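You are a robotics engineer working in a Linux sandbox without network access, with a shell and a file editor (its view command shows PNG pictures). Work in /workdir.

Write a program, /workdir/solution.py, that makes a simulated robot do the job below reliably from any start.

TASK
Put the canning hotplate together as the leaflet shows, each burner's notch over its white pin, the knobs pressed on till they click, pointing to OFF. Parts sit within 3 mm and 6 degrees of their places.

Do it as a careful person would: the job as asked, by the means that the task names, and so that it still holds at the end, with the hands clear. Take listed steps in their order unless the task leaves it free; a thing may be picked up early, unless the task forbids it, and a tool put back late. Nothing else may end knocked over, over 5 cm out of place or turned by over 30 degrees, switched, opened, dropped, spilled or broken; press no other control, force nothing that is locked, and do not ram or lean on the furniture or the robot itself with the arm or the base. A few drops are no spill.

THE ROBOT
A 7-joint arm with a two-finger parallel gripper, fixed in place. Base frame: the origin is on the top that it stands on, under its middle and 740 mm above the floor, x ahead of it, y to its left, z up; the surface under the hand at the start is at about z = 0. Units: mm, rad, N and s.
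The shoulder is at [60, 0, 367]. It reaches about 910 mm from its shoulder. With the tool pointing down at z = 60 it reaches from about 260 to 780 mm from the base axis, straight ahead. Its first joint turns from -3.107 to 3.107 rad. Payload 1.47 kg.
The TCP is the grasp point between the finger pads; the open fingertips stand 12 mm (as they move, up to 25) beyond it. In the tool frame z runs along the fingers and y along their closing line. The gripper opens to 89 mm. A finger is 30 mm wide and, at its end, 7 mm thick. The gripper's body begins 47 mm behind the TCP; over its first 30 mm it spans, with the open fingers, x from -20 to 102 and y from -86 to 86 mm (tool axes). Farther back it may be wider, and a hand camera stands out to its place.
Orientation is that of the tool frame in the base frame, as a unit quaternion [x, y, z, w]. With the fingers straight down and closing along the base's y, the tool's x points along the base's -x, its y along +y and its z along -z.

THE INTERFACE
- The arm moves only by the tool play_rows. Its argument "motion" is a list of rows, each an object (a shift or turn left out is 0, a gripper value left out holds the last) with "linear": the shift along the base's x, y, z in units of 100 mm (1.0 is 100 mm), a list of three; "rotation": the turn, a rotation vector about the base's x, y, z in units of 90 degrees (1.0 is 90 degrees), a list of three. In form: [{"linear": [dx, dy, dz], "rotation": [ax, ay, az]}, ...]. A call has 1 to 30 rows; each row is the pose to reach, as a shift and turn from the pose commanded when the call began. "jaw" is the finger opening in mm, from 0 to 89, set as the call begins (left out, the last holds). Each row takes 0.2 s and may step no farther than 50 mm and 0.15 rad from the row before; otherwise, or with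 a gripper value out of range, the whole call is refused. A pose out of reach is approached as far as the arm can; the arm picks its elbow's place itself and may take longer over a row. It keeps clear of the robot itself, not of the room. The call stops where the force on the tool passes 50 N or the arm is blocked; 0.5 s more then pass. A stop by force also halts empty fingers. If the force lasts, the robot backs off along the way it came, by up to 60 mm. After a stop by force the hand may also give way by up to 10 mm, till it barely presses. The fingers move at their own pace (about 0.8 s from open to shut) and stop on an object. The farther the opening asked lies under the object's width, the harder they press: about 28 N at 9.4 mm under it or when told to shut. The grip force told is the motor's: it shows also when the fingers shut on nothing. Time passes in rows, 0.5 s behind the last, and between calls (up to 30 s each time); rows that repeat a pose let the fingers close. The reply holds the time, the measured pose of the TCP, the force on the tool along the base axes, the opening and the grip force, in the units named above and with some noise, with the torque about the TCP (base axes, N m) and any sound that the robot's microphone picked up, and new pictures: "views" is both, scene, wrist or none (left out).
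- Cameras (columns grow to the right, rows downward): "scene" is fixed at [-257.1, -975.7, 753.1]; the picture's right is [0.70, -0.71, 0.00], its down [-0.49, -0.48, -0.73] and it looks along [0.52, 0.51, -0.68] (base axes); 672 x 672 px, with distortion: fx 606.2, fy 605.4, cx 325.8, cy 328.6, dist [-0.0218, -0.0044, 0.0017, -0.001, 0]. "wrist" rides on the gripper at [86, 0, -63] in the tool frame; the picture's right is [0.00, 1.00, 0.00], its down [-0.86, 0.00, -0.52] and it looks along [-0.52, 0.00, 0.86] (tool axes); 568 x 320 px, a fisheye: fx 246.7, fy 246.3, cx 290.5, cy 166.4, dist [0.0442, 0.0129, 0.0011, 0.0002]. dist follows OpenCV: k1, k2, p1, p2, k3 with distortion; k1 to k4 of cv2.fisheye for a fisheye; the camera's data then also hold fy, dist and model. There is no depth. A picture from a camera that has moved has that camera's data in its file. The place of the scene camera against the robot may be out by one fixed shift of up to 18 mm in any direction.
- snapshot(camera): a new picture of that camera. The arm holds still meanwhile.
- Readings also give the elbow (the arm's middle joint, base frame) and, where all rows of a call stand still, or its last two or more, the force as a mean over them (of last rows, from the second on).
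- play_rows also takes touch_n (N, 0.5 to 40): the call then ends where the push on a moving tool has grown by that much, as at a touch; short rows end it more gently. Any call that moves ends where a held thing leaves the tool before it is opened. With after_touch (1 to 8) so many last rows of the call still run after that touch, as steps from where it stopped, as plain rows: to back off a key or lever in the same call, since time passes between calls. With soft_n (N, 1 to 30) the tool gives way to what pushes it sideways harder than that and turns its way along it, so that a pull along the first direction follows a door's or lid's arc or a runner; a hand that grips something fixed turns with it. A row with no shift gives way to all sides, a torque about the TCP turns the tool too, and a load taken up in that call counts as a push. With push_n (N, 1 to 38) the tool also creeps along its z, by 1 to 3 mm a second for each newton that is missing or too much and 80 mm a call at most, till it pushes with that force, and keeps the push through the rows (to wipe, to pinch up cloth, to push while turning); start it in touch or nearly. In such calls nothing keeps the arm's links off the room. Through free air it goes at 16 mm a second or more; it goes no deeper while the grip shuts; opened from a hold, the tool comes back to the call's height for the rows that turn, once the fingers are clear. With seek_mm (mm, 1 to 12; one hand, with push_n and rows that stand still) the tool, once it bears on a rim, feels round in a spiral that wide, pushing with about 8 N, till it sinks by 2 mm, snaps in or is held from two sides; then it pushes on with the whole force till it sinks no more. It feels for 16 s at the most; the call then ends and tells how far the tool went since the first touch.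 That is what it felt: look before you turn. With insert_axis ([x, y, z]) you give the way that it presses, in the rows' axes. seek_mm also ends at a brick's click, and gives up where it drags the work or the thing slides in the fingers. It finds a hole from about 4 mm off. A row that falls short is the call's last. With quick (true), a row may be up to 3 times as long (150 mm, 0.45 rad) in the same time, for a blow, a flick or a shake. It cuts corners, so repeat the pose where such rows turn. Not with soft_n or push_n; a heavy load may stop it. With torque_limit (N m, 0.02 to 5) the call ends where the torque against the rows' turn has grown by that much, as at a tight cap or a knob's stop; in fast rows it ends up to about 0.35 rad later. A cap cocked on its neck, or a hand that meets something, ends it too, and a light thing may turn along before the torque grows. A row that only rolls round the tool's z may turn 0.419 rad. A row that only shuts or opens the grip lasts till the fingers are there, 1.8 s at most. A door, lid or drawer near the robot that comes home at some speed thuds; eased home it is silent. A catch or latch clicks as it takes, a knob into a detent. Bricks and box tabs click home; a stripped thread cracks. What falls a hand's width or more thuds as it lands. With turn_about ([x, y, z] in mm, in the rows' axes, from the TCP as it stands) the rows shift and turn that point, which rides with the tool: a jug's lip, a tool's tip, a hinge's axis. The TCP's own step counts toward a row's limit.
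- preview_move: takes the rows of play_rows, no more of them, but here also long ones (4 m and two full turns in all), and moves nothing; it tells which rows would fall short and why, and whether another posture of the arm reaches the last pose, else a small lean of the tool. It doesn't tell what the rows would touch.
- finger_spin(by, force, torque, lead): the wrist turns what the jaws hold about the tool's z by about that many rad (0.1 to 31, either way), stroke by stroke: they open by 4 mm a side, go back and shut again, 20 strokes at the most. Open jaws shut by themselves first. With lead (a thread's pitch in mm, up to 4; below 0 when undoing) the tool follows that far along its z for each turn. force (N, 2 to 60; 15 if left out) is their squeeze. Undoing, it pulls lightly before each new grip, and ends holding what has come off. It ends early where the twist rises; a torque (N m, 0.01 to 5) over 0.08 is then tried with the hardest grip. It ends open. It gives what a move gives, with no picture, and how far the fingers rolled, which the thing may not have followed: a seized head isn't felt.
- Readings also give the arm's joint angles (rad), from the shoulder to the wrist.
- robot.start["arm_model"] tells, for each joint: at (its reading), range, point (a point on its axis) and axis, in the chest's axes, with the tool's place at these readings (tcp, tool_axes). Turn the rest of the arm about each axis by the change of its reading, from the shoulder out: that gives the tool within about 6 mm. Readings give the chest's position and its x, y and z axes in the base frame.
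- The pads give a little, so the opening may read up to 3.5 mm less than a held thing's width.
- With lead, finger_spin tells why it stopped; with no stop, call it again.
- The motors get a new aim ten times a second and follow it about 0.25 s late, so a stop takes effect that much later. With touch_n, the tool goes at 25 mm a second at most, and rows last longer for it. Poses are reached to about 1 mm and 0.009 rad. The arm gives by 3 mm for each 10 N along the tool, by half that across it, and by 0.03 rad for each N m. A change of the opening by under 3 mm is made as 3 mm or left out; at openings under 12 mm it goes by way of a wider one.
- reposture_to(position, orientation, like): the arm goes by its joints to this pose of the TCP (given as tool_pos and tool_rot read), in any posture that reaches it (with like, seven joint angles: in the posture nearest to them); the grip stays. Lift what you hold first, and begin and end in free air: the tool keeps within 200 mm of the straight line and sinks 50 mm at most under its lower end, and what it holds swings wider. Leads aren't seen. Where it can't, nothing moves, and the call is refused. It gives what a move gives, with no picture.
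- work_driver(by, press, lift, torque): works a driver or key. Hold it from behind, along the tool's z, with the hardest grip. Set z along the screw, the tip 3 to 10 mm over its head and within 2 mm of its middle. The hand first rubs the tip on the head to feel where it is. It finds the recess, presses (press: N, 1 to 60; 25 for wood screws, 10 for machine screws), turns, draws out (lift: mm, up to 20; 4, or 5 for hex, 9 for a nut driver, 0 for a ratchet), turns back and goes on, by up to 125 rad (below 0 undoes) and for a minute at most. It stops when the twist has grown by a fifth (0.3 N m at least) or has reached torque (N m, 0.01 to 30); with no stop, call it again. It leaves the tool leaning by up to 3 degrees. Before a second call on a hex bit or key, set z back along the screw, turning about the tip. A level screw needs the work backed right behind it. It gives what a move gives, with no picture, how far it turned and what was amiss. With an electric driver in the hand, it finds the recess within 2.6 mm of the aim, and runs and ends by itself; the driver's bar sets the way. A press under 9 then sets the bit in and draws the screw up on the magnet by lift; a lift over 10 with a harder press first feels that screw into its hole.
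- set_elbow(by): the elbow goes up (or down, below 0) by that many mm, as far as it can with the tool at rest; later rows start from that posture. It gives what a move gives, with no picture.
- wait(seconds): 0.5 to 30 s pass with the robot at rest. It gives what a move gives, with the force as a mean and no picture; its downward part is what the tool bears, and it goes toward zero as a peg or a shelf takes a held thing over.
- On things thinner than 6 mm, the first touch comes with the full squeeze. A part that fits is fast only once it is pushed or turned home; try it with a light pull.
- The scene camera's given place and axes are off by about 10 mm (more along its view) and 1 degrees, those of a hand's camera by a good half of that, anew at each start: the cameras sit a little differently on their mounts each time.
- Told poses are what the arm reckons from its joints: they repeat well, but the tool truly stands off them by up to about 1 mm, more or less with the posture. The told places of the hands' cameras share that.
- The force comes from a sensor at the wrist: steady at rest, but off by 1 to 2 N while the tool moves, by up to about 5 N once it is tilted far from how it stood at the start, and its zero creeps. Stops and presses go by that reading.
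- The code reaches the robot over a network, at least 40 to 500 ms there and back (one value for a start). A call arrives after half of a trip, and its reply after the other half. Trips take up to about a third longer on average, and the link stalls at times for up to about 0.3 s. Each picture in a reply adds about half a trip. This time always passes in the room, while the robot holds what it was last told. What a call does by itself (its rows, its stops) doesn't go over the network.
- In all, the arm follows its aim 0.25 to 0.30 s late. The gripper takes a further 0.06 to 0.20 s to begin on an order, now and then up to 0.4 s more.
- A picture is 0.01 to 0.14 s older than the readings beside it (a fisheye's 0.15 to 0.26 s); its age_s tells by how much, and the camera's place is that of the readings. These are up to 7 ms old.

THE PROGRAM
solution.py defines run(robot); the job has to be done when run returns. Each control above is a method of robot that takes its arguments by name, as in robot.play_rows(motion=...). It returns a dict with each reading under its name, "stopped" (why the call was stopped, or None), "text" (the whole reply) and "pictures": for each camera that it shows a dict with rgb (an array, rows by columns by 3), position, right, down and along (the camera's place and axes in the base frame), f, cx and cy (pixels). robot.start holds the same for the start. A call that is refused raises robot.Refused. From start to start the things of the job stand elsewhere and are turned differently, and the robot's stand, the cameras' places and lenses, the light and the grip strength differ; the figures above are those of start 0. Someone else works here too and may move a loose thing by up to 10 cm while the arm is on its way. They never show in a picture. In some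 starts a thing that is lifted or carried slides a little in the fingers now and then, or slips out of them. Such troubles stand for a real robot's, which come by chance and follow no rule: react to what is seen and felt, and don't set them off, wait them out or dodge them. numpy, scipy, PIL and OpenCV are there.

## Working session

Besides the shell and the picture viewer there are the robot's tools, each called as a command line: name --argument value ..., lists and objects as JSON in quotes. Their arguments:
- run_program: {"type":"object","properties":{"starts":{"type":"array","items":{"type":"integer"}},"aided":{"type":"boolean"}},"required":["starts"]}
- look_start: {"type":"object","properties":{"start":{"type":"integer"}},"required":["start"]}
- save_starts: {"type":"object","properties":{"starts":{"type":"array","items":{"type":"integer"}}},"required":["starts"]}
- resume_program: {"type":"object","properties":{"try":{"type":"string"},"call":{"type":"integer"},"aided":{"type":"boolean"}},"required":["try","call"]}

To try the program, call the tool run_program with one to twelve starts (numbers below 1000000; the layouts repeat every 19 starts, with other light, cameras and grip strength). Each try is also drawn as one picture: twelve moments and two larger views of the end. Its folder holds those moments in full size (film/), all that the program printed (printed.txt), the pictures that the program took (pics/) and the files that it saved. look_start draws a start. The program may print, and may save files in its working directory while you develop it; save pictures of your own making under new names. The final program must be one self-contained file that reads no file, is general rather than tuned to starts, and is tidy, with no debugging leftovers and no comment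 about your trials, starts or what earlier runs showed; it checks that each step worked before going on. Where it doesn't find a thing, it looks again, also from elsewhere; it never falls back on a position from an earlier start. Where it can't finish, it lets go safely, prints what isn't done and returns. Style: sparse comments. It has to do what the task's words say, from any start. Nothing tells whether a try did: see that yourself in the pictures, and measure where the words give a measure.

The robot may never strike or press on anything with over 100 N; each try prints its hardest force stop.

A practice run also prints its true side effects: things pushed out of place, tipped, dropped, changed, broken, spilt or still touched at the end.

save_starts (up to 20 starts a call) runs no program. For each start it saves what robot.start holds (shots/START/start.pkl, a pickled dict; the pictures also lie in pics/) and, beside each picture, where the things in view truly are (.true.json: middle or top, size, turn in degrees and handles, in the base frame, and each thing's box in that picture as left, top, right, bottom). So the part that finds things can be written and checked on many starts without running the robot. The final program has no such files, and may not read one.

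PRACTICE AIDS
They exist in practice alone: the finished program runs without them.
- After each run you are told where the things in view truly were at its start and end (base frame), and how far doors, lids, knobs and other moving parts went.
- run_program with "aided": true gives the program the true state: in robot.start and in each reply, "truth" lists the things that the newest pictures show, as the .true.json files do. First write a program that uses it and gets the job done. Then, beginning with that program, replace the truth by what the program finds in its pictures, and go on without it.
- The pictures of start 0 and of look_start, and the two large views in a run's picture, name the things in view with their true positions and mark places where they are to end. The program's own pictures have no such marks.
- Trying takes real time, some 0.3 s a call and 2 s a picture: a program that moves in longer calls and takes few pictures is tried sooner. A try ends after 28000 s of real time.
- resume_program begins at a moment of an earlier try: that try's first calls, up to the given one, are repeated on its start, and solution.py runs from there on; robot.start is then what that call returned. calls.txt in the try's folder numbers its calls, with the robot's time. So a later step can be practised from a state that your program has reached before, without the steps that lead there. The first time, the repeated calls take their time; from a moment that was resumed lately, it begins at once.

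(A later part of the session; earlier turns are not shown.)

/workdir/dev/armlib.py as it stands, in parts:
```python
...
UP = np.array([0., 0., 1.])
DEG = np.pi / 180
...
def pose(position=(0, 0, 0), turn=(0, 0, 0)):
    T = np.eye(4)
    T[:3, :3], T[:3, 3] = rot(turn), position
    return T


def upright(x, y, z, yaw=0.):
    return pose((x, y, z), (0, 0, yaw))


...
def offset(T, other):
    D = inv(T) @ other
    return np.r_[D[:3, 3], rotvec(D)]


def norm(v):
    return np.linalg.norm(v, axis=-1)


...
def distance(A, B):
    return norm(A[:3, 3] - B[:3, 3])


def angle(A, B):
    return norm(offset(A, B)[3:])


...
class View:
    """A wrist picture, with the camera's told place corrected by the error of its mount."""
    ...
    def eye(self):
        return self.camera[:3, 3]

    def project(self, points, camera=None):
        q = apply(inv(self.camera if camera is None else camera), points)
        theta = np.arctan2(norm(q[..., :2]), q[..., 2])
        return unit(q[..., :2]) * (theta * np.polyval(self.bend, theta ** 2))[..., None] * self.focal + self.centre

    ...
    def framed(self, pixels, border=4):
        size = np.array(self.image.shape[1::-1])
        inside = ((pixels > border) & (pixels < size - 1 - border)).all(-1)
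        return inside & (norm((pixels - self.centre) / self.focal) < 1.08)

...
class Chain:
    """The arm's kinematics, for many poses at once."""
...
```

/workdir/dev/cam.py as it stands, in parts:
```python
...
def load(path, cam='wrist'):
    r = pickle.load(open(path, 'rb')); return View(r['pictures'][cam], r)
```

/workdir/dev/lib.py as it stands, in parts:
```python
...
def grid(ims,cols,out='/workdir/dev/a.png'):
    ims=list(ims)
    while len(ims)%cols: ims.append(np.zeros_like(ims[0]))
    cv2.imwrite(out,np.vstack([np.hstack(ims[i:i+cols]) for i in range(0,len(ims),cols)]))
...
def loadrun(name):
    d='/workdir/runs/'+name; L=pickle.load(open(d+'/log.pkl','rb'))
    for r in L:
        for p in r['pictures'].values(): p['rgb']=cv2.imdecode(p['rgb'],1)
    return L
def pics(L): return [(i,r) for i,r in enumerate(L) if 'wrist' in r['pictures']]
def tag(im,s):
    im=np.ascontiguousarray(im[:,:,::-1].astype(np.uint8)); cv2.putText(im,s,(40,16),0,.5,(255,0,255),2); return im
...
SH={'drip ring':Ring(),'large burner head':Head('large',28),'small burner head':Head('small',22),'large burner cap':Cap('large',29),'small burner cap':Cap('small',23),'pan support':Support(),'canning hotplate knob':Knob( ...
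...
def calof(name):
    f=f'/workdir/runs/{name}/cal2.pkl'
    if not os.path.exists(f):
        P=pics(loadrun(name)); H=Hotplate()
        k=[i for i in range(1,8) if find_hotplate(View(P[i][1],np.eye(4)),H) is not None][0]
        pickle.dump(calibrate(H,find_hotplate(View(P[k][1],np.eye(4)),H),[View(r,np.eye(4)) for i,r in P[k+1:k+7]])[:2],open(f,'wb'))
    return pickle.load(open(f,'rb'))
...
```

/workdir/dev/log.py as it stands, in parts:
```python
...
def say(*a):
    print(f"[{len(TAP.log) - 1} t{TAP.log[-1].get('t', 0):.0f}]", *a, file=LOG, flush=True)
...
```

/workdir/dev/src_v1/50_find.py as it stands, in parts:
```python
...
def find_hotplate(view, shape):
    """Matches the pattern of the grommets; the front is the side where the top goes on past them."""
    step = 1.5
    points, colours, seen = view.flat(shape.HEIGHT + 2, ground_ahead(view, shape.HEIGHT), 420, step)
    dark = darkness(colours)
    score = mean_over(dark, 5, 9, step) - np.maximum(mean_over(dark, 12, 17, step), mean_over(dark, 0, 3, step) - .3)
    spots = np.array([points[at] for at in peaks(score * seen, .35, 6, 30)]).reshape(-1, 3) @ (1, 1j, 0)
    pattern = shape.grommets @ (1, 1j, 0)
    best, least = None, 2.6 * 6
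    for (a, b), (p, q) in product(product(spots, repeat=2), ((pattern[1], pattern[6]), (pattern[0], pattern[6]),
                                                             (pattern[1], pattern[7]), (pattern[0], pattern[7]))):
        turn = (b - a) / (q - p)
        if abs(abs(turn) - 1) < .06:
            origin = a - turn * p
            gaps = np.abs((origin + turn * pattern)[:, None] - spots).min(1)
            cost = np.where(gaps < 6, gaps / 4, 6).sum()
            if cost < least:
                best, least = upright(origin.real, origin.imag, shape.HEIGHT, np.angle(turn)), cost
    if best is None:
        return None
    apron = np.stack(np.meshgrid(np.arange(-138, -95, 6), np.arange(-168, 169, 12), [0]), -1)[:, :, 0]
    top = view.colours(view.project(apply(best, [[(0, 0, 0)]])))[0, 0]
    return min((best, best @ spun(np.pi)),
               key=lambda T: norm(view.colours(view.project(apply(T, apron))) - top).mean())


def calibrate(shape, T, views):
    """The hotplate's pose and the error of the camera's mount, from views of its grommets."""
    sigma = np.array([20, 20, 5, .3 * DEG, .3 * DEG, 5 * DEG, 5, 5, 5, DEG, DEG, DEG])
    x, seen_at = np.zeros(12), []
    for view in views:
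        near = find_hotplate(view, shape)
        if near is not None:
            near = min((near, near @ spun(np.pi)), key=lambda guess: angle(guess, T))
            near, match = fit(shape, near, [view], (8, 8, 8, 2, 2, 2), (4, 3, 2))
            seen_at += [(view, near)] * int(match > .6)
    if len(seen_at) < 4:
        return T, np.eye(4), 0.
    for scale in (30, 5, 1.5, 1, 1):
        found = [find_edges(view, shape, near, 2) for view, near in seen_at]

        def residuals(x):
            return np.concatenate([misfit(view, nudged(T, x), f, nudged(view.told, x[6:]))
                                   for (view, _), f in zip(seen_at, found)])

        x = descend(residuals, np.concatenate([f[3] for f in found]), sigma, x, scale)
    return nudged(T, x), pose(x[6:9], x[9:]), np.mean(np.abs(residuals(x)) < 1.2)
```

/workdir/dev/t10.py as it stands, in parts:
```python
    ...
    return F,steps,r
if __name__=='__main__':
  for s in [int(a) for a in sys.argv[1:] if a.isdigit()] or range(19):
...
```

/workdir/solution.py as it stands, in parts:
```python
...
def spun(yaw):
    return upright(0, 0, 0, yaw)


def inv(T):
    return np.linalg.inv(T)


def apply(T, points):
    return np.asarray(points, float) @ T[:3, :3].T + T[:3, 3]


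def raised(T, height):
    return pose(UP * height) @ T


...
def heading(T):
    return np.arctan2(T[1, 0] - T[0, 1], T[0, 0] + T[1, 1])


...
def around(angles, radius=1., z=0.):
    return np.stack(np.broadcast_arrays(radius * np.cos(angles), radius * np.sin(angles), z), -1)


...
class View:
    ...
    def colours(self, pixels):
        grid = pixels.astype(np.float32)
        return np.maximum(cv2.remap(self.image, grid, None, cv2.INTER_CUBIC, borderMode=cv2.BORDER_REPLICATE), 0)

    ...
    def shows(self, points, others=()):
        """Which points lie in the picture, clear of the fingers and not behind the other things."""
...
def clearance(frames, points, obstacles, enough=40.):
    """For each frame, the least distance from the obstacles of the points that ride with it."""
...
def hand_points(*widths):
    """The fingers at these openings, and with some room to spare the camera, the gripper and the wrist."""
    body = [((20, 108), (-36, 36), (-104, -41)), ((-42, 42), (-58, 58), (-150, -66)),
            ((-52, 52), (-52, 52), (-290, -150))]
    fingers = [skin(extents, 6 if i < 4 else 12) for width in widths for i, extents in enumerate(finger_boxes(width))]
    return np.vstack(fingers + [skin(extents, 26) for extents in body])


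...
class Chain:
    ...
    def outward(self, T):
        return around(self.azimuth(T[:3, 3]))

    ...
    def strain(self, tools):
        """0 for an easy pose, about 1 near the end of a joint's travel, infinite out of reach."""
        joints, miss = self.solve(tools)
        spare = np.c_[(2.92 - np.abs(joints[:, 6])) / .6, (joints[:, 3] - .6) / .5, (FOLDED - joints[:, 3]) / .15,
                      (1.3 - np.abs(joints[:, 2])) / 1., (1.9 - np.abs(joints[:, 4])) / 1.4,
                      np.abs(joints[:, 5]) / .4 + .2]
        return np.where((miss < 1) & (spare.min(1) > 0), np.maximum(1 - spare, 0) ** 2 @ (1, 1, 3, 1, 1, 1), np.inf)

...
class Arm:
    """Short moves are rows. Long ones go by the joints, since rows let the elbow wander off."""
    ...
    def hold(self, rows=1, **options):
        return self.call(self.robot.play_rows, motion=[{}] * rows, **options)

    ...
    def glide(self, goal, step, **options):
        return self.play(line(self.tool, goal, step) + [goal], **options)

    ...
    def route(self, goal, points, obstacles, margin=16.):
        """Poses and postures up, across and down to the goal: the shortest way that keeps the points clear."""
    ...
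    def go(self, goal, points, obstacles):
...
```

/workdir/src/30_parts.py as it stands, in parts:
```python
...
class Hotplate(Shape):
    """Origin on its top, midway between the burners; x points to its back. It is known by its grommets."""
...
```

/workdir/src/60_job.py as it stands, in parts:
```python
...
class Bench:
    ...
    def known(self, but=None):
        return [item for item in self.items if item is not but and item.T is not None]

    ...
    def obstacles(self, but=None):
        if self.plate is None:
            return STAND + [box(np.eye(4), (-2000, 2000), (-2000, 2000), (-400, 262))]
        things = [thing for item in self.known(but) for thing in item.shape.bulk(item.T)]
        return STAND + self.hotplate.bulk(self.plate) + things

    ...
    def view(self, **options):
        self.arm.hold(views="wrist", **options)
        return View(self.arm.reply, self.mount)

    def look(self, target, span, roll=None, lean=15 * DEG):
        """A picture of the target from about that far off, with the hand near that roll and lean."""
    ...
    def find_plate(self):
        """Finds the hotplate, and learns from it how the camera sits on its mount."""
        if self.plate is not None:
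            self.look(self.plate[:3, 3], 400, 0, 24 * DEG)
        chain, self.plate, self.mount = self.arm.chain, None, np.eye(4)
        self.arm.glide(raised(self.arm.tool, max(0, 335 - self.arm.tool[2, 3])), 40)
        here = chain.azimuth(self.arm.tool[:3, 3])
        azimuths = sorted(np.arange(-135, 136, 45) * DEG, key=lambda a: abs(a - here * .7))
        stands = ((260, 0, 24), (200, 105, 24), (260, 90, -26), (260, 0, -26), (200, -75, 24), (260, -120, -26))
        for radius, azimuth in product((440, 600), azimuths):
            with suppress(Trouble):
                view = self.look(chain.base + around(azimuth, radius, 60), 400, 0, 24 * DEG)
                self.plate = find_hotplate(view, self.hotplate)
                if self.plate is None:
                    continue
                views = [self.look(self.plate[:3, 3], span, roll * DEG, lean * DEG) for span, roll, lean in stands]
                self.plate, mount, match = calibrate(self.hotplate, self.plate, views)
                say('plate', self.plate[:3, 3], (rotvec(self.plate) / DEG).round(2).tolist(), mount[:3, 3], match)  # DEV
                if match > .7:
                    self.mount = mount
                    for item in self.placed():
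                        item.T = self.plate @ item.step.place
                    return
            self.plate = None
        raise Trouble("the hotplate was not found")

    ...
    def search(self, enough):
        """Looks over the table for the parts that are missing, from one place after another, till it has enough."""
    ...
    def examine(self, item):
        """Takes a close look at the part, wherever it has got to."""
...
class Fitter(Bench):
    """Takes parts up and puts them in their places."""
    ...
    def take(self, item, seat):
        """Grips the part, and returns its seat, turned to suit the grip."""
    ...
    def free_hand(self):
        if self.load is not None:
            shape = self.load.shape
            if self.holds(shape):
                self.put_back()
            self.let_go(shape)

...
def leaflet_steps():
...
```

```bash
cd /workdir/dev; cat > x7.py <<'EOF'
from lib import *
n='023_start42'; L=loadrun(n); plate,mount=calof(n); S=SH['small burner cap']; ims=[]
for i,r in pics(L):
    if i in range(150,209) or i>318:
        c=[t for t in r['truth'] if 'small burner cap' in t['name']]
        if not c: continue
        v=View(r,mount); p=v.project(np.array(c[0]['centre'])); d=norm(v.eye-c[0]['centre'])
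        if d>260 or not v.framed(p,10): continue
        h=40*246/d; k=200/h; A=np.array([[k,0,200-k*p[0]],[0,k,200-k*p[1]]])
        im=cv2.warpAffine(v.image,A,(400,400),flags=cv2.INTER_CUBIC); im=255*(np.clip(im,0,255)/255)**.6
        ims.append(tag(im,f"{i} tilt {c[0]['tilt']} d {d:.0f}"))
grid(ims,4)
EOF
python3 x7.py
```

```text
(no output)
```

View /workdir/dev/a.png

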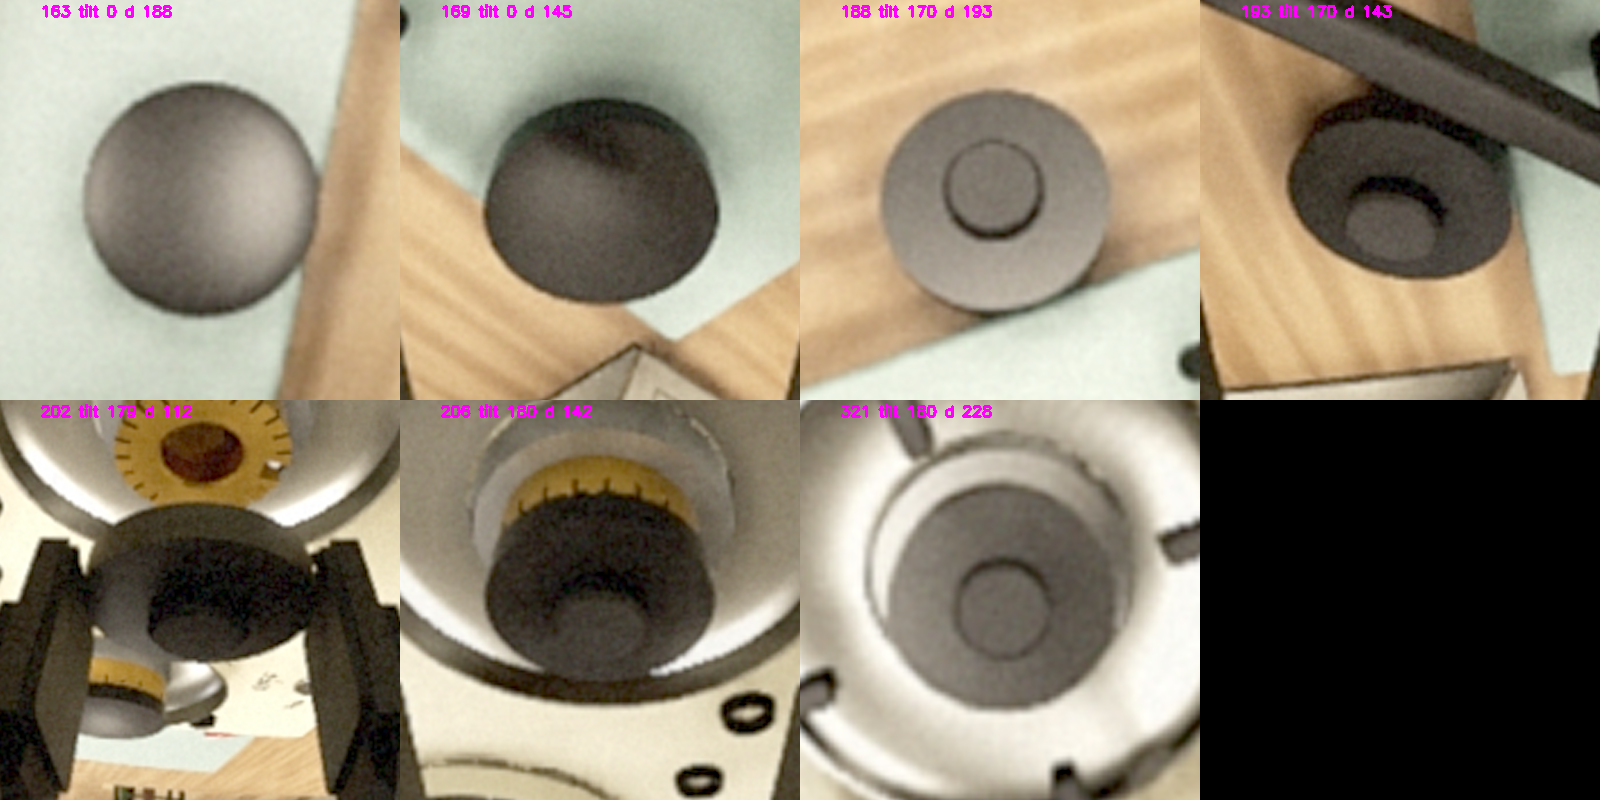

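```bash
cd /workdir/dev; cat > x8.py <<'EOF'
from lib import *
L=loadrun('020_start30'); r=L[103]
for t in r['truth']: print(t)
C=Chain(L[0]); print(C.limits)
EOF
python3 x8.py | cut -c1-420; cat ../shots/0/pics/000_scene.true.json | python3 -c "
import json,sys; d=json.load(sys.stdin); print(d.keys()); print([t['name'] for t in d['things']])"
```

```text
{'name': 'canning hotplate', 'centre': [269.0, -330.0, 40.0], 'size': [360.0, 250.0, 79.0], 'yaw': -90.0, 'tilt': 0, 'foot_top_z': [0.0, 79.0]}
{'name': 'drip ring', 'centre': [290.0, -244.0, 66.0], 'size': [116.0, 116.0, 16.0], 'yaw': -165.0, 'tilt': 0, 'foot_top_z': [58.0, 74.0]}
{'name': 'large burner head', 'centre': [290.0, -244.0, 71.0], 'size': [55.0, 56.0, 22.0], 'yaw': -90.0, 'tilt': 0, 'foot_top_z': [60.0, 82.0]}
{'name': 'large burner cap', 'centre': [380.0, -80.0, 16.0], 'size': [58.0, 58.0, 16.0], 'yaw': -90.0, 'tilt': 0, 'foot_top_z': [8.0, 24.0]}
{'name': 'pan support', 'centre': [425.0, 61.0, 28.0], 'size': [137.0, 137.0, 48.0], 'yaw': 77.0, 'tilt': 3, 'foot_top_z': [0.0, 56.0]}
{'name': 'drip ring', 'centre': [289.0, -416.0, 66.0], 'size': [116.0, 116.0, 16.0], 'yaw': 90.0, 'tilt': 0, 'foot_top_z': [58.0, 74.0]}
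{'name': 'small burner head', 'centre': [291.0, -405.0, 84.0], 'size': [44.0, 44.0, 22.0], 'yaw': -74.0, 'tilt': 47, 'foot_top_z': [57.0, 112.0]}
{'name': 'small burner cap', 'centre': [369.0, -585.0, 16.0], 'size': [46.0, 46.0, 16.0], 'yaw': -87.0, 'tilt': 0, 'foot_top_z': [8.0, 24.0]}
{'name': 'pan support', 'centre': [420.0, -698.0, 28.0], 'size': [137.0, 137.0, 48.0], 'yaw': 4.0, 'tilt': 4, 'foot_top_z': [0.0, 56.0]}
{'name': 'canning hotplate knob', 'centre': [256.0, -82.0, 21.0], 'size': [34.0, 34.0, 26.0], 'yaw': 9.0, 'tilt': 0, 'foot_top_z': [8.0, 34.0]}
{'name': 'canning hotplate knob', 'centre': [169.0, -595.0, 21.0], 'size': [34.0, 34.0, 26.0], 'yaw': -127.0, 'tilt': 0, 'foot_top_z': [8.0, 34.0]}
{'name': 'canning hotplate leaflet', 'centre': [535.0, -321.0, 133.0], 'size': [420.0, 193.0, 265.0], 'yaw': -90.0, 'tilt': 0, 'foot_top_z': [0.0, 265.0]}
{'name': 'second burner board', 'centre': [268.0, -675.0, 4.0], 'size': [255.0, 300.0, 8.0], 'yaw': -87.0, 'tilt': 0, 'foot_top_z': [0.0, 8.0]}
{'name': 'burner board', 'centre': [275.0, 5.0, 4.0], 'size': [255.0, 300.0, 8.0], 'yaw': -90.0, 'tilt': 0, 'foot_top_z': [0.0, 8.0]}
[[-3.05  3.05]
 [-2.02  2.06]
 [-3.05  3.05]
 [-0.05  3.16]
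 [-3.05  3.05]
 [-1.66  3.11]
 [-3.05  3.05]]
dict_keys(['time_s', 'things'])
['canning hotplate', 'drip ring', 'large burner head', 'large burner cap', 'pan support', 'drip ring', 'small burner head', 'small burner cap', 'pan support', 'canning hotplate knob', 'canning hotplate knob']
```

```bash
cd /workdir/dev; cat > x9.py <<'EOF'
import cv2, numpy as np, glob
fs=[f'/workdir/shots/{s}/pics/000_scene.png' for s in (0,3,4,7,11,12,13,16)]
ims=[cv2.resize(cv2.imread(f),(480,480),interpolation=cv2.INTER_AREA) for f in fs]
cv2.imwrite('a.png',np.vstack([np.hstack(ims[:4]),np.hstack(ims[4:])]))
EOF
python3 x9.py
```

```text
(no output)
```

View /workdir/dev/a.png

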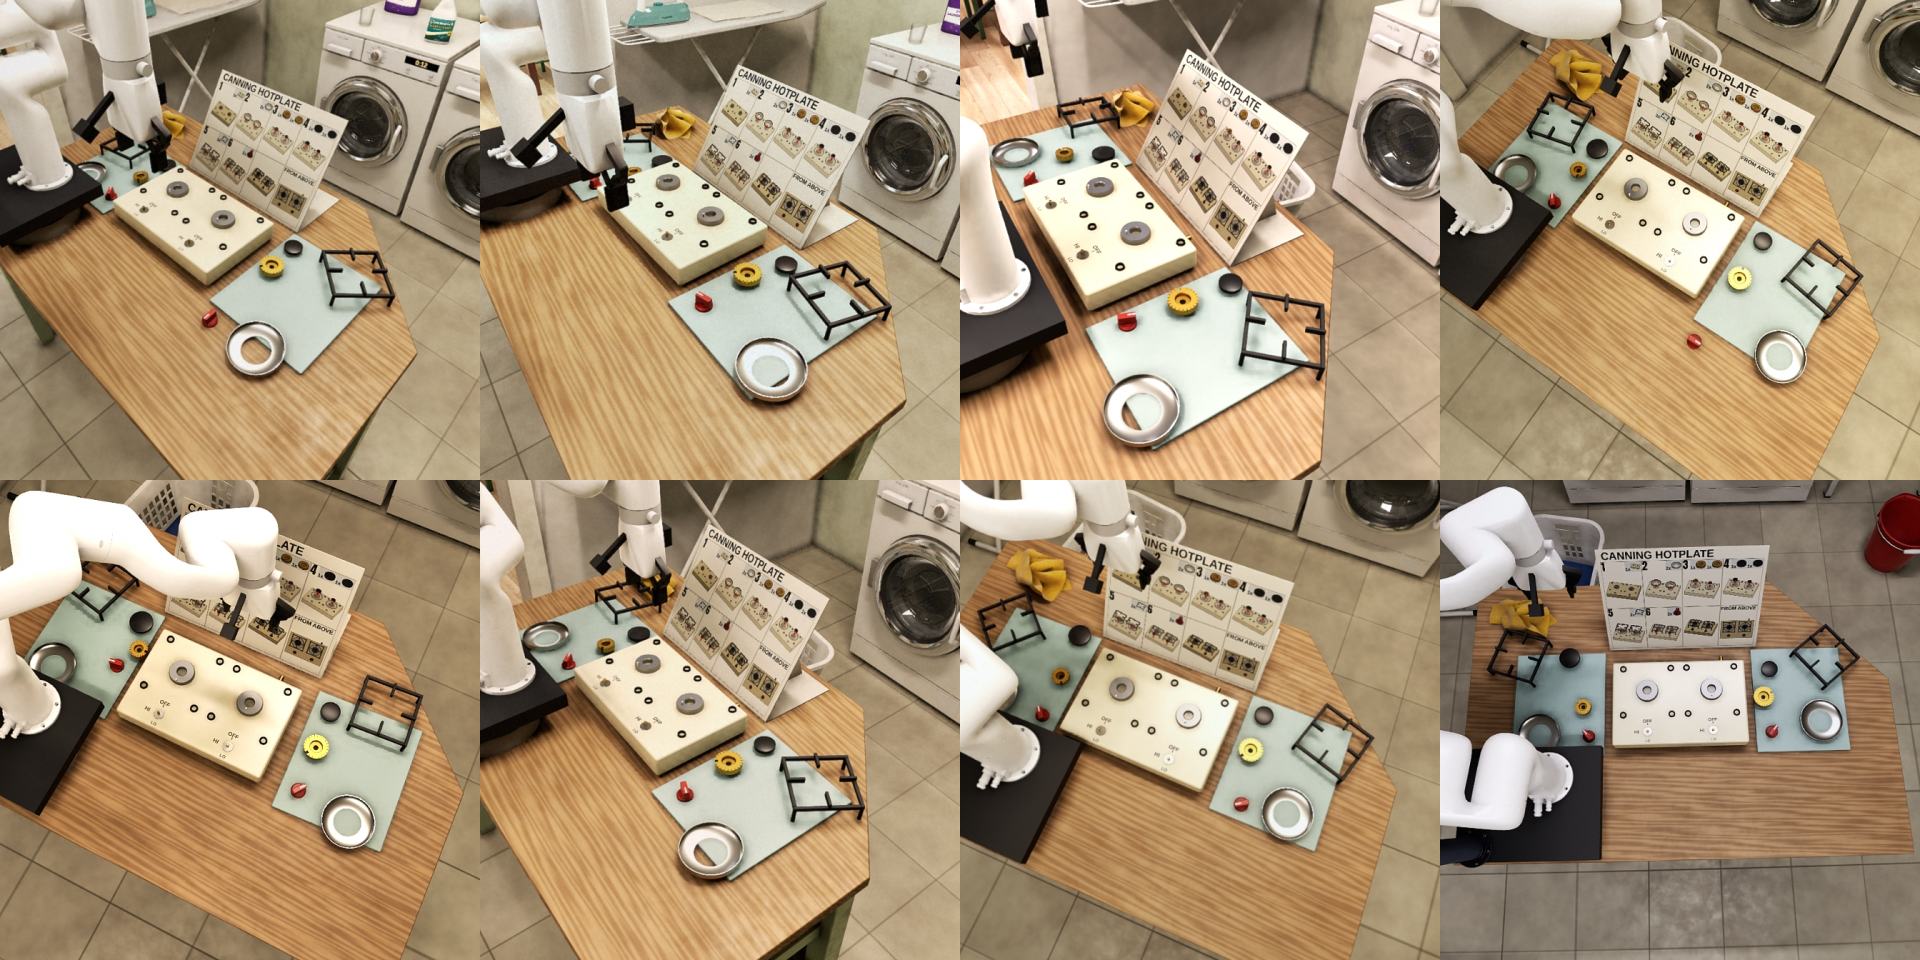

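```bash
cd /workdir; python3 - <<'EOF'
p='src/50_find.py'; s=open(p).read()
s=s.replace('''    """Matches the pattern of the grommets; the front is the side where the top goes on past them."""''',
'''    """Matches the grommets' pattern, whose size tells how far off it is. The top goes on past them at the front."""''')
s=s.replace("if abs(abs(turn) - 1) < .06:","if .75 < abs(turn) < 1.3:")
s=s.replace('''                best, least = upright(origin.real, origin.imag, shape.HEIGHT, np.angle(turn)), cost
''','''                sight = (origin.real, origin.imag, shape.HEIGHT + 2) - view.eye
                best, least = upright(*view.eye + sight / abs(turn) - 2 * UP, np.angle(turn)), cost
''')
s=s.replace("5 * DEG, 5, 5, 5, DEG, DEG, DEG])","5 * DEG, 6, 6, 12, DEG, DEG, DEG])")
s=s.replace("(8, 8, 8, 2, 2, 2), (4, 3, 2))","(8, 8, 8, 2, 2, 2), (5, 4, 3, 2))")
open(p,'w').write(s)
p='src/60_job.py'; s=open(p).read()
s=s.replace("np.arange(-135, 136, 45) * DEG, key=lambda a: abs(a - here * .7))","np.arange(-90, 91, 45) * DEG, key=lambda a: abs(a - here * .7))")
s=s.replace('''                if self.plate is None:
                    continue
                views =''','''                if self.plate is None:
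                    continue
                self.plate[2, 3] = Hotplate.HEIGHT
                views =''')
open(p,'w').write(s)
EOF
cd dev; cat > x10.py <<'EOF'
from lib import *
import multiprocessing as mp, time
def job(n):
    L=loadrun(n); P=pics(L); H=Hotplate(); t=time.time()
    F=[find_hotplate(View(r,np.eye(4)),H) for i,r in P[:13]]
    k=[i for i in range(1,8) if F[i] is not None][0] if n!='023_start39' else 4
    T=F[k].copy(); T[2,3]=58
    T,m,s=calibrate(H,T,[View(r,np.eye(4)) for i,r in P[k+1:k+7]])
    hp=[t for r in L for t in r.get('truth',[]) if t['name']=='canning hotplate'][0]
    G=upright(*hp['centre'][:2],58,(hp['yaw']+90)*DEG)@pose((19.7,0,0))
    return n,''.join('-' if f is None else ('o' if distance(f,G)<40 and angle(f,G)<.1 else 'f' if distance(f,G)<40 else 'X') for f in F),offset(G,T)[:3],m[:3,3],round(s,3),round(time.time()-t,1)
N=[n for n in sorted(os.listdir('/workdir/runs')) if n[:3] in('020','023','018')]
for r in mp.Pool(4).imap(job,N): print(*r)
EOF
nproc; python3 x10.py
```

```text
2
018_start14 --ooooooo---- [ 1.   -0.46  0.26] [ 2.44  9.48 -0.6 ] 0.981 5.1
018_start15 -oooo-oo----- [-0.55 -0.88 -0.26] [ 0.85  1.31 -6.66] 1.0 3.5
018_start16 --ooooooo---- [-0.18 -0.53 -0.27] [-3.85  6.02 -1.56] 0.998 5.1
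018_start9 oooooooo----- [ 1.03 -1.01 -2.05] [-4.08 -5.55  7.53] 1.0 5.1
020_start21 oooooooo----- [-0.34 -0.4  -0.45] [-1.49  2.83  1.4 ] 1.0 4.6
020_start22 oooooooo--o-o [1.15 0.4  1.17] [7.2  0.58 9.41] 1.0 4.7
020_start24 ooooooof----- [ 0.34  0.48 -0.1 ] [4.14 0.37 0.97] 0.997 4.8
020_start25 --ooooooo---- [ 0.47 -0.23  0.26] [1.72 9.15 2.05] 0.987 4.7
020_start26 oooooooo----o [ 0.71 -0.04  0.11] [ -5.98  -2.97 -15.61] 1.0 4.6
020_start29 o-ooooooo---- [ 0.91 -0.78  0.12] [ 2.34  1.15 -0.67] 0.998 4.7
020_start30 -oooooof----- [ 0.24 -0.61  0.11] [ 0.78  2.89 -0.  ] 0.995 4.6
020_start31 oooooooo-o--- [ 1.26 -0.5   0.1 ] [-6.13  4.8  -8.85] 0.997 4.7
020_start32 --ooooooo---- [ 0.23 -0.34 -0.44] [0.1  7.12 5.  ] 0.992 5.2
020_start37 oooooooo----- [ 0.12  0.22 -0.34] [0.01 1.57 0.8 ] 1.0 5.2
023_start38 oooooooo----- [-0.    0.76  0.22] [-6.12  2.62  3.28] 1.0 5.4
023_start39 --o-ooooooo-- [ 0.22 -0.38 -0.01] [ -2.26  -1.64 -26.95] 1.0 3.3
023_start40 oooooooo----- [ 1.58 -0.88 -0.13] [-1.44  1.46  2.8 ] 1.0 4.8
023_start41 oooooooo----- [ 1.19 -0.67  0.02] [ 0.62 -2.98  7.44] 1.0 4.7
023_start42 oooooooo-o--- [0.67 0.33 0.28] [0.48 1.43 7.3 ] 1.0 4.3
023_start43 oooooooo----- [ 0.38 -0.2  -0.24] [-0.54  3.2   7.75] 0.993 4.5
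023_start44 ooooo-oo----- [ 1.09  0.17 -0.06] [-3.47  0.89  1.  ] 1.0 2.8
023_start45 oooooooo--o-- [0.49 0.88 0.44] [ 2.64  3.01 -2.73] 0.999 2.7
```

```bash
cd /workdir; python3 - <<'EOF'
p='src/50_find.py'; s=open(p).read()
a=s.index('    return min((best, best @ spun(np.pi)),'); b=s.index('def calibrate')
s=s[:a]+'''
    def unlike_top(T):
        points = apply(T, apron.reshape(-1, 3))
        return np.where(view.shows(points), norm(view.colours(view.project(points[None])) - top), 70).mean()

    return min((best, best @ spun(np.pi)), key=unlike_top)


'''+s[b:]
open(p,'w').write(s)
EOF
cd dev; python3 x10.py | cut -c1-30; cat > scatter.py <<'EOF'


def run(robot):
    rng = np.random.default_rng(int(abs(robot.start['tool_pos'][0]) * 10))
    steps = leaflet_steps(); F = Fitter(Arm(robot), [s.shape for s in steps]); arm = F.arm
    F.find_plate(); F.search(lambda: len(F.known()) == 10)
    import pickle; pickle.dump((F.plate, F.mount), open('cal2.pkl', 'wb'))
    for k in (2, 3, 4, 5, 8, 9, 1):
        item = F.items[k]
        try:
            F.examine(item); T0 = item.T
            F.take(item, F.plate @ steps[k].place)
            arm.glide(raised(arm.tool, 20), 6)
            pts = np.vstack([hand_points(round(item.shape.width)), hand_points(round(min(89, item.shape.width + 25))), apply(inv(F.held), item.shape.points)])
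            for n in range(300):
                a = rng.uniform(0, 6.3); ang = rng.uniform(75, 110) * DEG
                T = pose(T0[:3, 3] + UP * rng.uniform(50, 90 + n / 3) + arm.chain.outward(T0) * rng.uniform(0, 40 + n / 4), around(a) * ang) @ spun(heading(T0) + rng.uniform(-1, 1)) @ pose(-UP * 10)
                G = T @ F.held
                if clearance([G], pts, F.obstacles())[0] > 15 and arm.chain.strain([G])[0] < 1 and arm.route(G, pts, F.obstacles()): break
            else: G = raised(arm.tool, 80)
            say('drop', item.shape.name, n, round(ang / DEG), G[:3, 3], arm.go(G, pts, F.obstacles()), arm.width, arm.reply['joint angles'])
            arm.hold(4, jaw=float(min(89, item.shape.width + 25))); F.load = None
            arm.glide(raised(arm.tool, 50), 20)
            item.T = upright(*T[:2, 3], 8)
            v = F.look(item.middle, 300, 0, 24 * DEG)
            c = [t for t in arm.reply['truth'] if item.shape.name in t['name']]
            t = min(c, key=lambda t: norm(t['centre'] - item.middle)); say('LIES', t['name'], t['centre'], t['tilt'])
            item.T = upright(*t['centre'][:2], t['centre'][2] - item.shape.height / 2 + 5); item.last_seen = item.middle
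            for roll in (None, 80 * DEG, -80 * DEG):
                F.look(np.array(t['centre']), 125 + 1.3 * item.shape.radius, roll)
                say('PIC', t['name'], t['centre'], t['tilt'])
        except (Trouble, ValueError) as e:
            say('TROUBLE', e); F.free_hand()
    for y in (-340, 340): F.look(apply(F.plate, (-30, y, -45)), 380, -45 * DEG, 24 * DEG)
EOF
cd ..; cat src/*.py dev/scatter.py dev/log.py > solution.py; python3 -m py_compile solution.py
```

```text
018_start14 --ooooooo---- [ 1.
018_start15 -oooo-oo----- [-0.
018_start16 --ooooooo---- [-0.
018_start9 oooooooo----- [ 1.0
020_start21 oooooooo----- [-0.
020_start22 oooooooo--o-o [1.1
020_start24 ooooooof----- [ 0.
020_start25 --ooooooo---- [ 0.
020_start26 oooooooo----o [ 0.
020_start29 o-ooooooo---- [ 0.
020_start30 -oooooof----- [ 0.
020_start31 oooooooo-o--- [ 1.
020_start32 --ooooooo---- [ 0.
020_start37 oooooooo----- [ 0.
023_start38 oooooooo----- [-0.
023_start39 --o-ooooooo-- [ 0.
023_start40 oooooooo----- [ 1.
023_start41 oooooooo----- [ 1.
023_start42 oooooooo-o--- [0.6
023_start43 oooooooo----- [ 0.
023_start44 ooooo-oo----- [ 1.
023_start45 oooooooo--o-- [0.4
```

run_program --starts '[39,46,47,50,42,51]' --aided true

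```text
start 39: the program ran to its end; ended at 499 s after 218 calls; force stops 0; side effects: none; picture: runs/026_start39/film.png
truly, at the start (base frame, mm): canning hotplate middle [270.0, -330.0, 40.0], turned -90.0 degrees; drip ring middle [187.0, 55.0, 16.0], turned -90.0 degrees; large burner head middle [285.0, -580.0, 19.0], turned -125.0 degrees; large burner cap middle [380.0, -80.0, 16.0], turned -90.0 degrees; pan support middle [397.0, 98.0, 28.0], turned -3.0 degrees; drip ring middle [162.0, -759.0, 16.0], turned -69.0 degrees; small burner head middle [291.0, -22.0, 19.0], turned 31.0 degrees; small burner cap middle [383.0, -593.0, 16.0], turned 11.0 degrees; pan support middle [348.0, -713.0, 32.0], turned -90.0 degrees; canning hotplate knob middle [180.0, -80.0, 21.0], turned -50.0 degrees; canning hotplate knob middle [117.0, -587.0, 19.0], turned 14.0 degrees; canning hotplate leaflet middle [530.0, -330.0, 133.0], turned -90.0 degrees; burner board middle [275.0, 5.0, 4.0], turned -90.0 degrees
truly, at the end (base frame, mm): canning hotplate middle [270.0, -330.0, 40.0], turned -90.0 degrees; drip ring middle [201.0, 119.0, 16.0], turned 49.0 degrees; large burner head middle [318.0, -605.0, 19.0], turned -21.0 degrees; large burner cap middle [422.0, -103.0, 16.0], turned -152.0 degrees; pan support middle [397.0, 99.0, 28.0], turned -3.0 degrees; drip ring middle [162.0, -759.0, 16.0], turned -69.0 degrees; small burner head middle [315.0, -15.0, 22.0], turned 42.0 degrees; small burner cap middle [473.0, -589.0, 8.0], turned -53.0 degrees; pan support middle [348.0, -713.0, 32.0], turned -90.0 degrees; canning hotplate knob middle [212.0, -133.0, 18.0], turned 70.0 degrees; canning hotplate knob middle [87.0, -683.0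, 11.0], turned 19.0 degrees; burner board middle [275.0, 5.0, 4.0], turned -90.0 degrees; yellow napkin middle [541.0, 122.0, 21.0], its own corners [[591.0, 221.0, 6.0], [539.0, 141.0, 1.0], [532.0, 23.0, 1.0], [547.0, 139.0, 64.0]], 17% lying open
calls 217 real 702 cpu 46 sim 499.1

start 46: the program ran to its end; ended at 499 s after 208 calls; force stops 0; side effects: none; picture: runs/026_start46/film.png
truly, at the start (base frame, mm): canning hotplate middle [284.0, -340.0, 40.0], turned -91.0 degrees; drip ring middle [187.0, 55.0, 16.0], turned -90.0 degrees; large burner head middle [305.0, -627.0, 19.0], turned -102.0 degrees; large burner cap middle [380.0, -80.0, 16.0], turned -90.0 degrees; pan support middle [381.0, 117.0, 28.0], turned -152.0 degrees; drip ring middle [130.0, -717.0, 16.0], turned 65.0 degrees; small burner head middle [276.0, -104.0, 19.0], turned 83.0 degrees; small burner cap middle [380.0, -580.0, 16.0], turned -90.0 degrees; pan support middle [357.0, -772.0, 28.0], turned -58.0 degrees; canning hotplate knob middle [180.0, -80.0, 21.0], turned -50.0 degrees; canning hotplate knob middle [114.0, -568.0, 18.0], turned 59.0 degrees
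truly, at the end (base frame, mm): canning hotplate middle [284.0, -340.0, 40.0], turned -91.0 degrees; drip ring middle [237.0, -8.0, 16.0], turned 62.0 degrees; large burner head middle [387.0, -648.0, 19.0], turned 1.0 degrees; large burner cap middle [318.0, -133.0, 19.0], turned 142.0 degrees; pan support middle [381.0, 117.0, 28.0], turned -152.0 degrees; drip ring middle [130.0, -717.0, 16.0], turned 65.0 degrees; small burner head middle [269.0, -135.0, 14.0], turned 100.0 degrees; small burner cap middle [409.0, -506.0, 23.0], turned -86.0 degrees; pan support middle [357.0, -772.0, 28.0], turned -58.0 degrees; canning hotplate knob middle [222.0, -104.0, 21.0], turned -96.0 degrees; canning hotplate knob middle [22.0, -663.0, 13.0], turned -172.0 degrees; burner board middle [275.0, 5.0, 4.0], turned -90.0 degrees; yellow napkin middle [541.0, 122.0, 21.0], its own corners [[591.0, 221.0, 6.0], [539.0, 141.0, 1.0], [532.0, 23.0, 1.0], [547.0, 140.0, 64.0]], 17% lying open
calls 207 real 662 cpu 34 sim 498.7

start 47: the program ran to its end; ended at 454 s after 219 calls; force stops 0; side effects: none; picture: runs/026_start47/film.png
truly, at the start (base frame, mm): canning hotplate middle [270.0, -330.0, 40.0], turned -90.0 degrees; drip ring middle [187.0, 55.0, 16.0], turned -90.0 degrees; large burner head middle [285.0, -580.0, 19.0], turned -125.0 degrees; large burner cap middle [385.0, -96.0, 16.0], turned -1.0 degrees; pan support middle [397.0, 71.0, 28.0], turned -78.0 degrees; drip ring middle [202.0, -727.0, 16.0], turned -159.0 degrees; small burner head middle [264.0, -102.0, 19.0], turned -131.0 degrees; small burner cap middle [387.0, -593.0, 16.0], turned -46.0 degrees; pan support middle [374.0, -722.0, 28.0], turned -179.0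 degrees; canning hotplate knob middle [180.0, -80.0, 21.0], turned -50.0 degrees; canning hotplate knob middle [199.0, -574.0, 21.0], turned 135.0 degrees; canning hotplate leaflet middle [530.0, -330.0, 133.0], turned -90.0 degrees; burner board middle [275.0, 5.0, 4.0], turned -90.0 degrees
truly, at the end (base frame, mm): canning hotplate middle [270.0, -330.0, 40.0], turned -90.0 degrees; drip ring middle [120.0, 226.0, 8.0], turned -18.0 degrees; large burner head middle [330.0, -595.0, 19.0], turned -26.0 degrees; large burner cap middle [359.0, -60.0, 37.0], turned -42.0 degrees; pan support middle [397.0, 71.0, 28.0], turned -78.0 degrees; drip ring middle [202.0, -727.0, 16.0], turned -159.0 degrees; small burner head middle [282.0, -127.0, 19.0], turned -163.0 degrees; small burner cap middle [401.0, -475.0, 23.0], turned 123.0 degrees; pan support middle [374.0, -722.0, 28.0], turned -179.0 degrees; canning hotplate knob middle [227.0, -91.0, 21.0], turned -105.0 degrees; canning hotplate knob middle [211.0, -604.0, 21.0], turned 175.0 degrees; burner board middle [275.0, 5.0, 4.0], turned -90.0 degrees; yellow napkin middle [541.0, 122.0, 21.0], its own corners [[591.0, 221.0, 6.0], [539.0, 141.0, 1.0], [532.0, 23.0, 1.0], [547.0, 140.0, 64.0]], 17% lying open
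calls 219 real 669 cpu 46 sim 453.5

start 50: the program ran to its end; ended at 396 s after 207 calls; force stops 0; side effects: none; picture: runs/026_start50/film.png
truly, at the start (base frame, mm): canning hotplate middle [332.0, -187.0, 40.0], turned -91.0 degrees; drip ring middle [237.0, 205.0, 16.0], turned -90.0 degrees; large burner head middle [335.0, -430.0, 19.0], turned -125.0 degrees; large burner cap middle [430.0, 70.0, 16.0], turned -90.0 degrees; pan support middle [484.0, 214.0, 28.0], turned -95.0 degrees; drip ring middle [183.0, -576.0, 16.0], turned 48.0 degrees; small burner head middle [335.0, 70.0, 19.0], turned -55.0 degrees; small burner cap middle [430.0, -430.0, 16.0], turned -90.0 degrees; pan support middle [438.0, -589.0, 28.0], turned -121.0 degrees; canning hotplate knob middle [230.0, 70.0, 21.0], turned -50.0 degrees; canning hotplate knob middle [222.0, -438.0, 21.0], turned 157.0 degrees; second burner board middle [325.0, -515.0, 4.0], turned -90.0 degrees
truly, at the end (base frame, mm): canning hotplate middle [332.0, -187.0, 40.0], turned -91.0 degrees; drip ring middle [223.0, 130.0, 16.0], turned 138.0 degrees; large burner head middle [380.0, -412.0, 19.0], turned 14.0 degrees; large burner cap middle [508.0, 47.0, 8.0], turned -124.0 degrees; pan support middle [484.0, 214.0, 28.0], turned -95.0 degrees; drip ring middle [183.0, -576.0, 16.0], turned 48.0 degrees; small burner head middle [357.0, 17.0, 14.0], turned 53.0 degrees; small burner cap middle [567.0, -442.0, 8.0], turned -25.0 degrees; pan support middle [438.0, -589.0, 28.0], turned -121.0 degrees; canning hotplate knob middle [263.0, 56.0, 19.0], turned 58.0 degrees; canning hotplate knob middle [212.0, -447.0, 21.0], turned 153.0 degrees; burner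 board middle [325.0, 155.0, 4.0], turned -90.0 degrees; yellow napkin middle [599.0, 271.0, 21.0], its own corners [[639.0, 370.0, 4.0], [588.0, 291.0, 1.0], [573.0, 170.0, 1.0], [623.0, 297.0, 48.0]], 16% lying open
calls 207 real 517 cpu 31 sim 395.9

start 42: the program ran to its end; ended at 494 s after 230 calls; force stops 0; side effects: none; picture: runs/026_start42/film.png
truly, at the start (base frame, mm): canning hotplate middle [320.0, 120.0, 40.0], turned -90.0 degrees; drip ring middle [237.0, 505.0, 16.0], turned -90.0 degrees; large burner head middle [349.0, -133.0, 19.0], turned 167.0 degrees; large burner cap middle [424.0, 387.0, 16.0], turned 131.0 degrees; pan support middle [460.0, 567.0, 28.0], turned 175.0 degrees; drip ring middle [189.0, -281.0, 16.0], turned -30.0 degrees; small burner head middle [337.0, 425.0, 19.0], turned -180.0 degrees; small burner cap middle [451.0, -138.0, 16.0], turned -125.0 degrees; pan support middle [460.0, -284.0, 28.0], turned 49.0 degrees; canning hotplate knob middle [230.0, 370.0, 21.0], turned -50.0 degrees; canning hotplate knob middle [244.0, -118.0, 21.0], turned -110.0 degrees; burner board middle [325.0, 455.0, 4.0], turned -90.0 degrees; canning hotplate leaflet middle [580.0, 120.0, 133.0], turned -90.0 degrees
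truly, at the end (base frame, mm): canning hotplate middle [320.0, 120.0, 40.0], turned -90.0 degrees; drip ring middle [329.0, 476.0, 16.0], turned -149.0 degrees; large burner head middle [394.0, -137.0, 19.0], turned 75.0 degrees; large burner cap middle [408.0, 420.0, 16.0], turned 164.0 degrees; pan support middle [460.0, 568.0, 28.0], turned 175.0 degrees; drip ring middle [189.0, -281.0, 16.0], turned -30.0 degrees; small burner head middle [474.0, 293.0, 14.0], turned -34.0 degrees; small burner cap middle [510.0, -107.0, 8.0], turned -137.0 degrees; pan support middle [460.0, -284.0, 28.0], turned 49.0 degrees; canning hotplate knob middle [228.0, 360.0, 25.0], turned -57.0 degrees; canning hotplate knob middle [285.0, -145.0, 21.0], turned -147.0 degrees; burner board middle [325.0, 455.0, 4.0], turned -90.0 degrees; yellow napkin middle [591.0, 572.0, 21.0], its own corners [[640.0, 672.0, 6.0], [589.0, 591.0, 1.0], [582.0, 473.0, 1.0], [597.0, 590.0, 63.0]], 17% lying open
calls 223 real 655 cpu 36 sim 494.2

start 51: the program ran to its end; ended at 497 s after 209 calls; force stops 0; side effects: none; picture: runs/026_start51/film.png
truly, at the start (base frame, mm): canning hotplate middle [278.0, -233.0, 40.0], turned -91.0 degrees; drip ring middle [187.0, 155.0, 16.0], turned -90.0 degrees; large burner head middle [285.0, -480.0, 19.0], turned -125.0 degrees; large burner cap middle [407.0, 31.0, 16.0], turned 9.0 degrees; pan support middle [367.0, 207.0, 28.0], turned 47.0 degrees; drip ring middle [180.0, -607.0, 16.0], turned 81.0 degrees; small burner head middle [285.0, 20.0, 19.0], turned -55.0 degrees; small burner cap middle [380.0, -480.0, 16.0], turned -90.0 degrees; pan support middle [374.0, -652.0, 28.0], turned -108.0 degrees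; canning hotplate knob middle [180.0, 20.0, 21.0], turned -50.0 degrees; canning hotplate knob middle [161.0, -504.0, 21.0], turned 33.0 degrees; canning hotplate leaflet middle [530.0, -230.0, 133.0], turned -90.0 degrees
truly, at the end (base frame, mm): canning hotplate middle [278.0, -233.0, 40.0], turned -91.0 degrees; drip ring middle [226.0, 151.0, 16.0], turned -57.0 degrees; large burner head middle [247.0, -514.0, 19.0], turned -81.0 degrees; large burner cap middle [513.0, -65.0, 11.0], turned 90.0 degrees; pan support middle [367.0, 207.0, 28.0], turned 47.0 degrees; drip ring middle [180.0, -607.0, 16.0], turned 82.0 degrees; small burner head middle [297.0, 30.0, 22.0], turned 92.0 degrees; small burner cap middle [541.0, -607.0, 8.0], turned 120.0 degrees; pan support middle [374.0, -652.0, 28.0], turned -108.0 degrees; canning hotplate knob middle [202.0, 34.0, 21.0], turned -29.0 degrees; canning hotplate knob middle [191.0, -505.0, 19.0], turned 144.0 degrees; burner board middle [275.0, 105.0, 4.0], turned -90.0 degrees; yellow napkin middle [541.0, 222.0, 21.0], its own corners [[591.0, 322.0, 6.0], [538.0, 241.0, 1.0], [531.0, 123.0, 1.0], [547.0, 240.0, 64.0]], 17% lying open
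calls 208 real 687 cpu 43 sim 496.9
```

```bash
cd /workdir; grep -hE "LIES|TROUBLE" runs/026_*/say.txt | cut -c1-100; cd dev; cat > fall.py <<'EOF'
from lib import *
import re
def cases():
    for n in sorted(os.listdir('/workdir/runs')):
        if n[:3] not in ('026',): continue
        L=loadrun(n); plate,mount=calof(n); cur=None
        for l in open(f'/workdir/runs/{n}/say.txt'):
            m=re.match(r'\[(\d+) t\d+\] (LIES|PIC) (.*) \[(.*)\] (\d+)',l)
            if not m: continue
            v=View(L[int(m[1])],mount)
            if m[2]=='LIES':
                if cur: yield cur
                cur=dict(run=n,call=int(m[1]),shape=SH[m[3]],centre=np.array(eval(m[4])),tilt=int(m[5]),far=v,views=[],plate=plate,truth=L[int(m[1])]['truth'])
            else: cur['views'].append(v)
        if cur: yield cur
def crop(v,c,half,size=200,label=''):
    p=v.project(c); h=half*246/norm(v.eye-c); k=size/2/h; A=np.array([[k,0,size/2-k*p[0]],[0,k,size/2-k*p[1]]])
    im=cv2.warpAffine(v.image,A,(size,size),flags=cv2.INTER_CUBIC); im=np.ascontiguousarray((255*(np.clip(im,0,255)/255)**.7).astype(np.uint8)[:,:,::-1])
    cv2.putText(im,label,(2,12),0,.42,(255,0,255),1); return im
if __name__=='__main__':
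    ims=[]
    for i,c in enumerate(cases()):
        if c['tilt']>5:
            for v in c['views'][:3]: ims.append(crop(v,c['centre'],c['shape'].radius*1.7,label=f"{i} {c['run'][-2:]} tilt {c['tilt']}"))
    grid(ims,9)
EOF
python3 fall.py
```

```text
[43 t93] LIES large burner head [318.0, -605.0, 19.0] 0
[67 t147] LIES small burner head [314.0, -17.0, 22.0] 38
[96 t216] LIES large burner cap [422.0, -103.0, 16.0] 0
[126 t285] LIES small burner cap [473.0, -589.0, 8.0] 180
[151 t334] LIES canning hotplate knob [87.0, -683.0, 11.0] 118
[175 t386] LIES canning hotplate knob [212.0, -133.0, 18.0] 107
[202 t468] LIES drip ring [201.0, 119.0, 16.0] 180
[40 t87] LIES large burner head [394.0, -137.0, 19.0] 0
[73 t168] LIES small burner head [474.0, 293.0, 14.0] 24
[101 t228] LIES large burner cap [408.0, 420.0, 16.0] 180
[128 t290] LIES small burner cap [510.0, -107.0, 8.0] 0
[157 t348] LIES canning hotplate knob [285.0, -145.0, 21.0] 0
[185 t415] LIES canning hotplate knob [228.0, 360.0, 25.0] 93
[208 t460] LIES drip ring [329.0, 476.0, 16.0] 0
[41 t94] LIES large burner head [387.0, -648.0, 19.0] 0
[66 t146] LIES small burner head [285.0, -133.0, 14.0] 37
[93 t210] LIES large burner cap [318.0, -133.0, 19.0] 151
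[117 t266] LIES small burner cap [409.0, -506.0, 23.0] 90
[144 t326] LIES canning hotplate knob [22.0, -663.0, 13.0] 0
[169 t391] LIES canning hotplate knob [222.0, -104.0, 21.0] 0
[193 t462] LIES drip ring [237.0, -8.0, 16.0] 0
[40 t80] LIES large burner head [330.0, -595.0, 19.0] 0
[65 t128] LIES small burner head [282.0, -127.0, 19.0] 6
[93 t196] LIES large burner cap [359.0, -60.0, 37.0] 90
[122 t258] LIES small burner cap [401.0, -475.0, 23.0] 90
[149 t306] LIES canning hotplate knob [211.0, -604.0, 21.0] 0
[174 t352] LIES canning hotplate knob [227.0, -91.0, 21.0] 0
[201 t422] LIES drip ring [120.0, 226.0, 8.0] 0
[41 t78] LIES large burner head [380.0, -412.0, 19.0] 0
[65 t122] LIES small burner head [357.0, 17.0, 14.0] 38
[90 t170] LIES large burner cap [508.0, 47.0, 8.0] 0
[119 t228] LIES small burner cap [567.0, -442.0, 8.0] 0
[145 t272] LIES canning hotplate knob [212.0, -447.0, 21.0] 0
[168 t316] LIES canning hotplate knob [263.0, 56.0, 19.0] 118
[193 t368] LIES drip ring [223.0, 130.0, 16.0] 0
[40 t91] LIES large burner head [317.0, -498.0, 19.0] 0
[70 t161] LIES small burner head [297.0, 28.0, 22.0] 38
[97 t231] LIES large burner cap [513.0, -65.0, 11.0] 0
[123 t293] LIES small burner cap [541.0, -607.0, 8.0] 180
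[149 t346] LIES canning hotplate knob [191.0, -505.0, 19.0] 118
[171 t396] LIES canning hotplate knob [202.0, 34.0, 21.0] 0
[194 t461] LIES drip ring [226.0, 151.0, 16.0] 0
```

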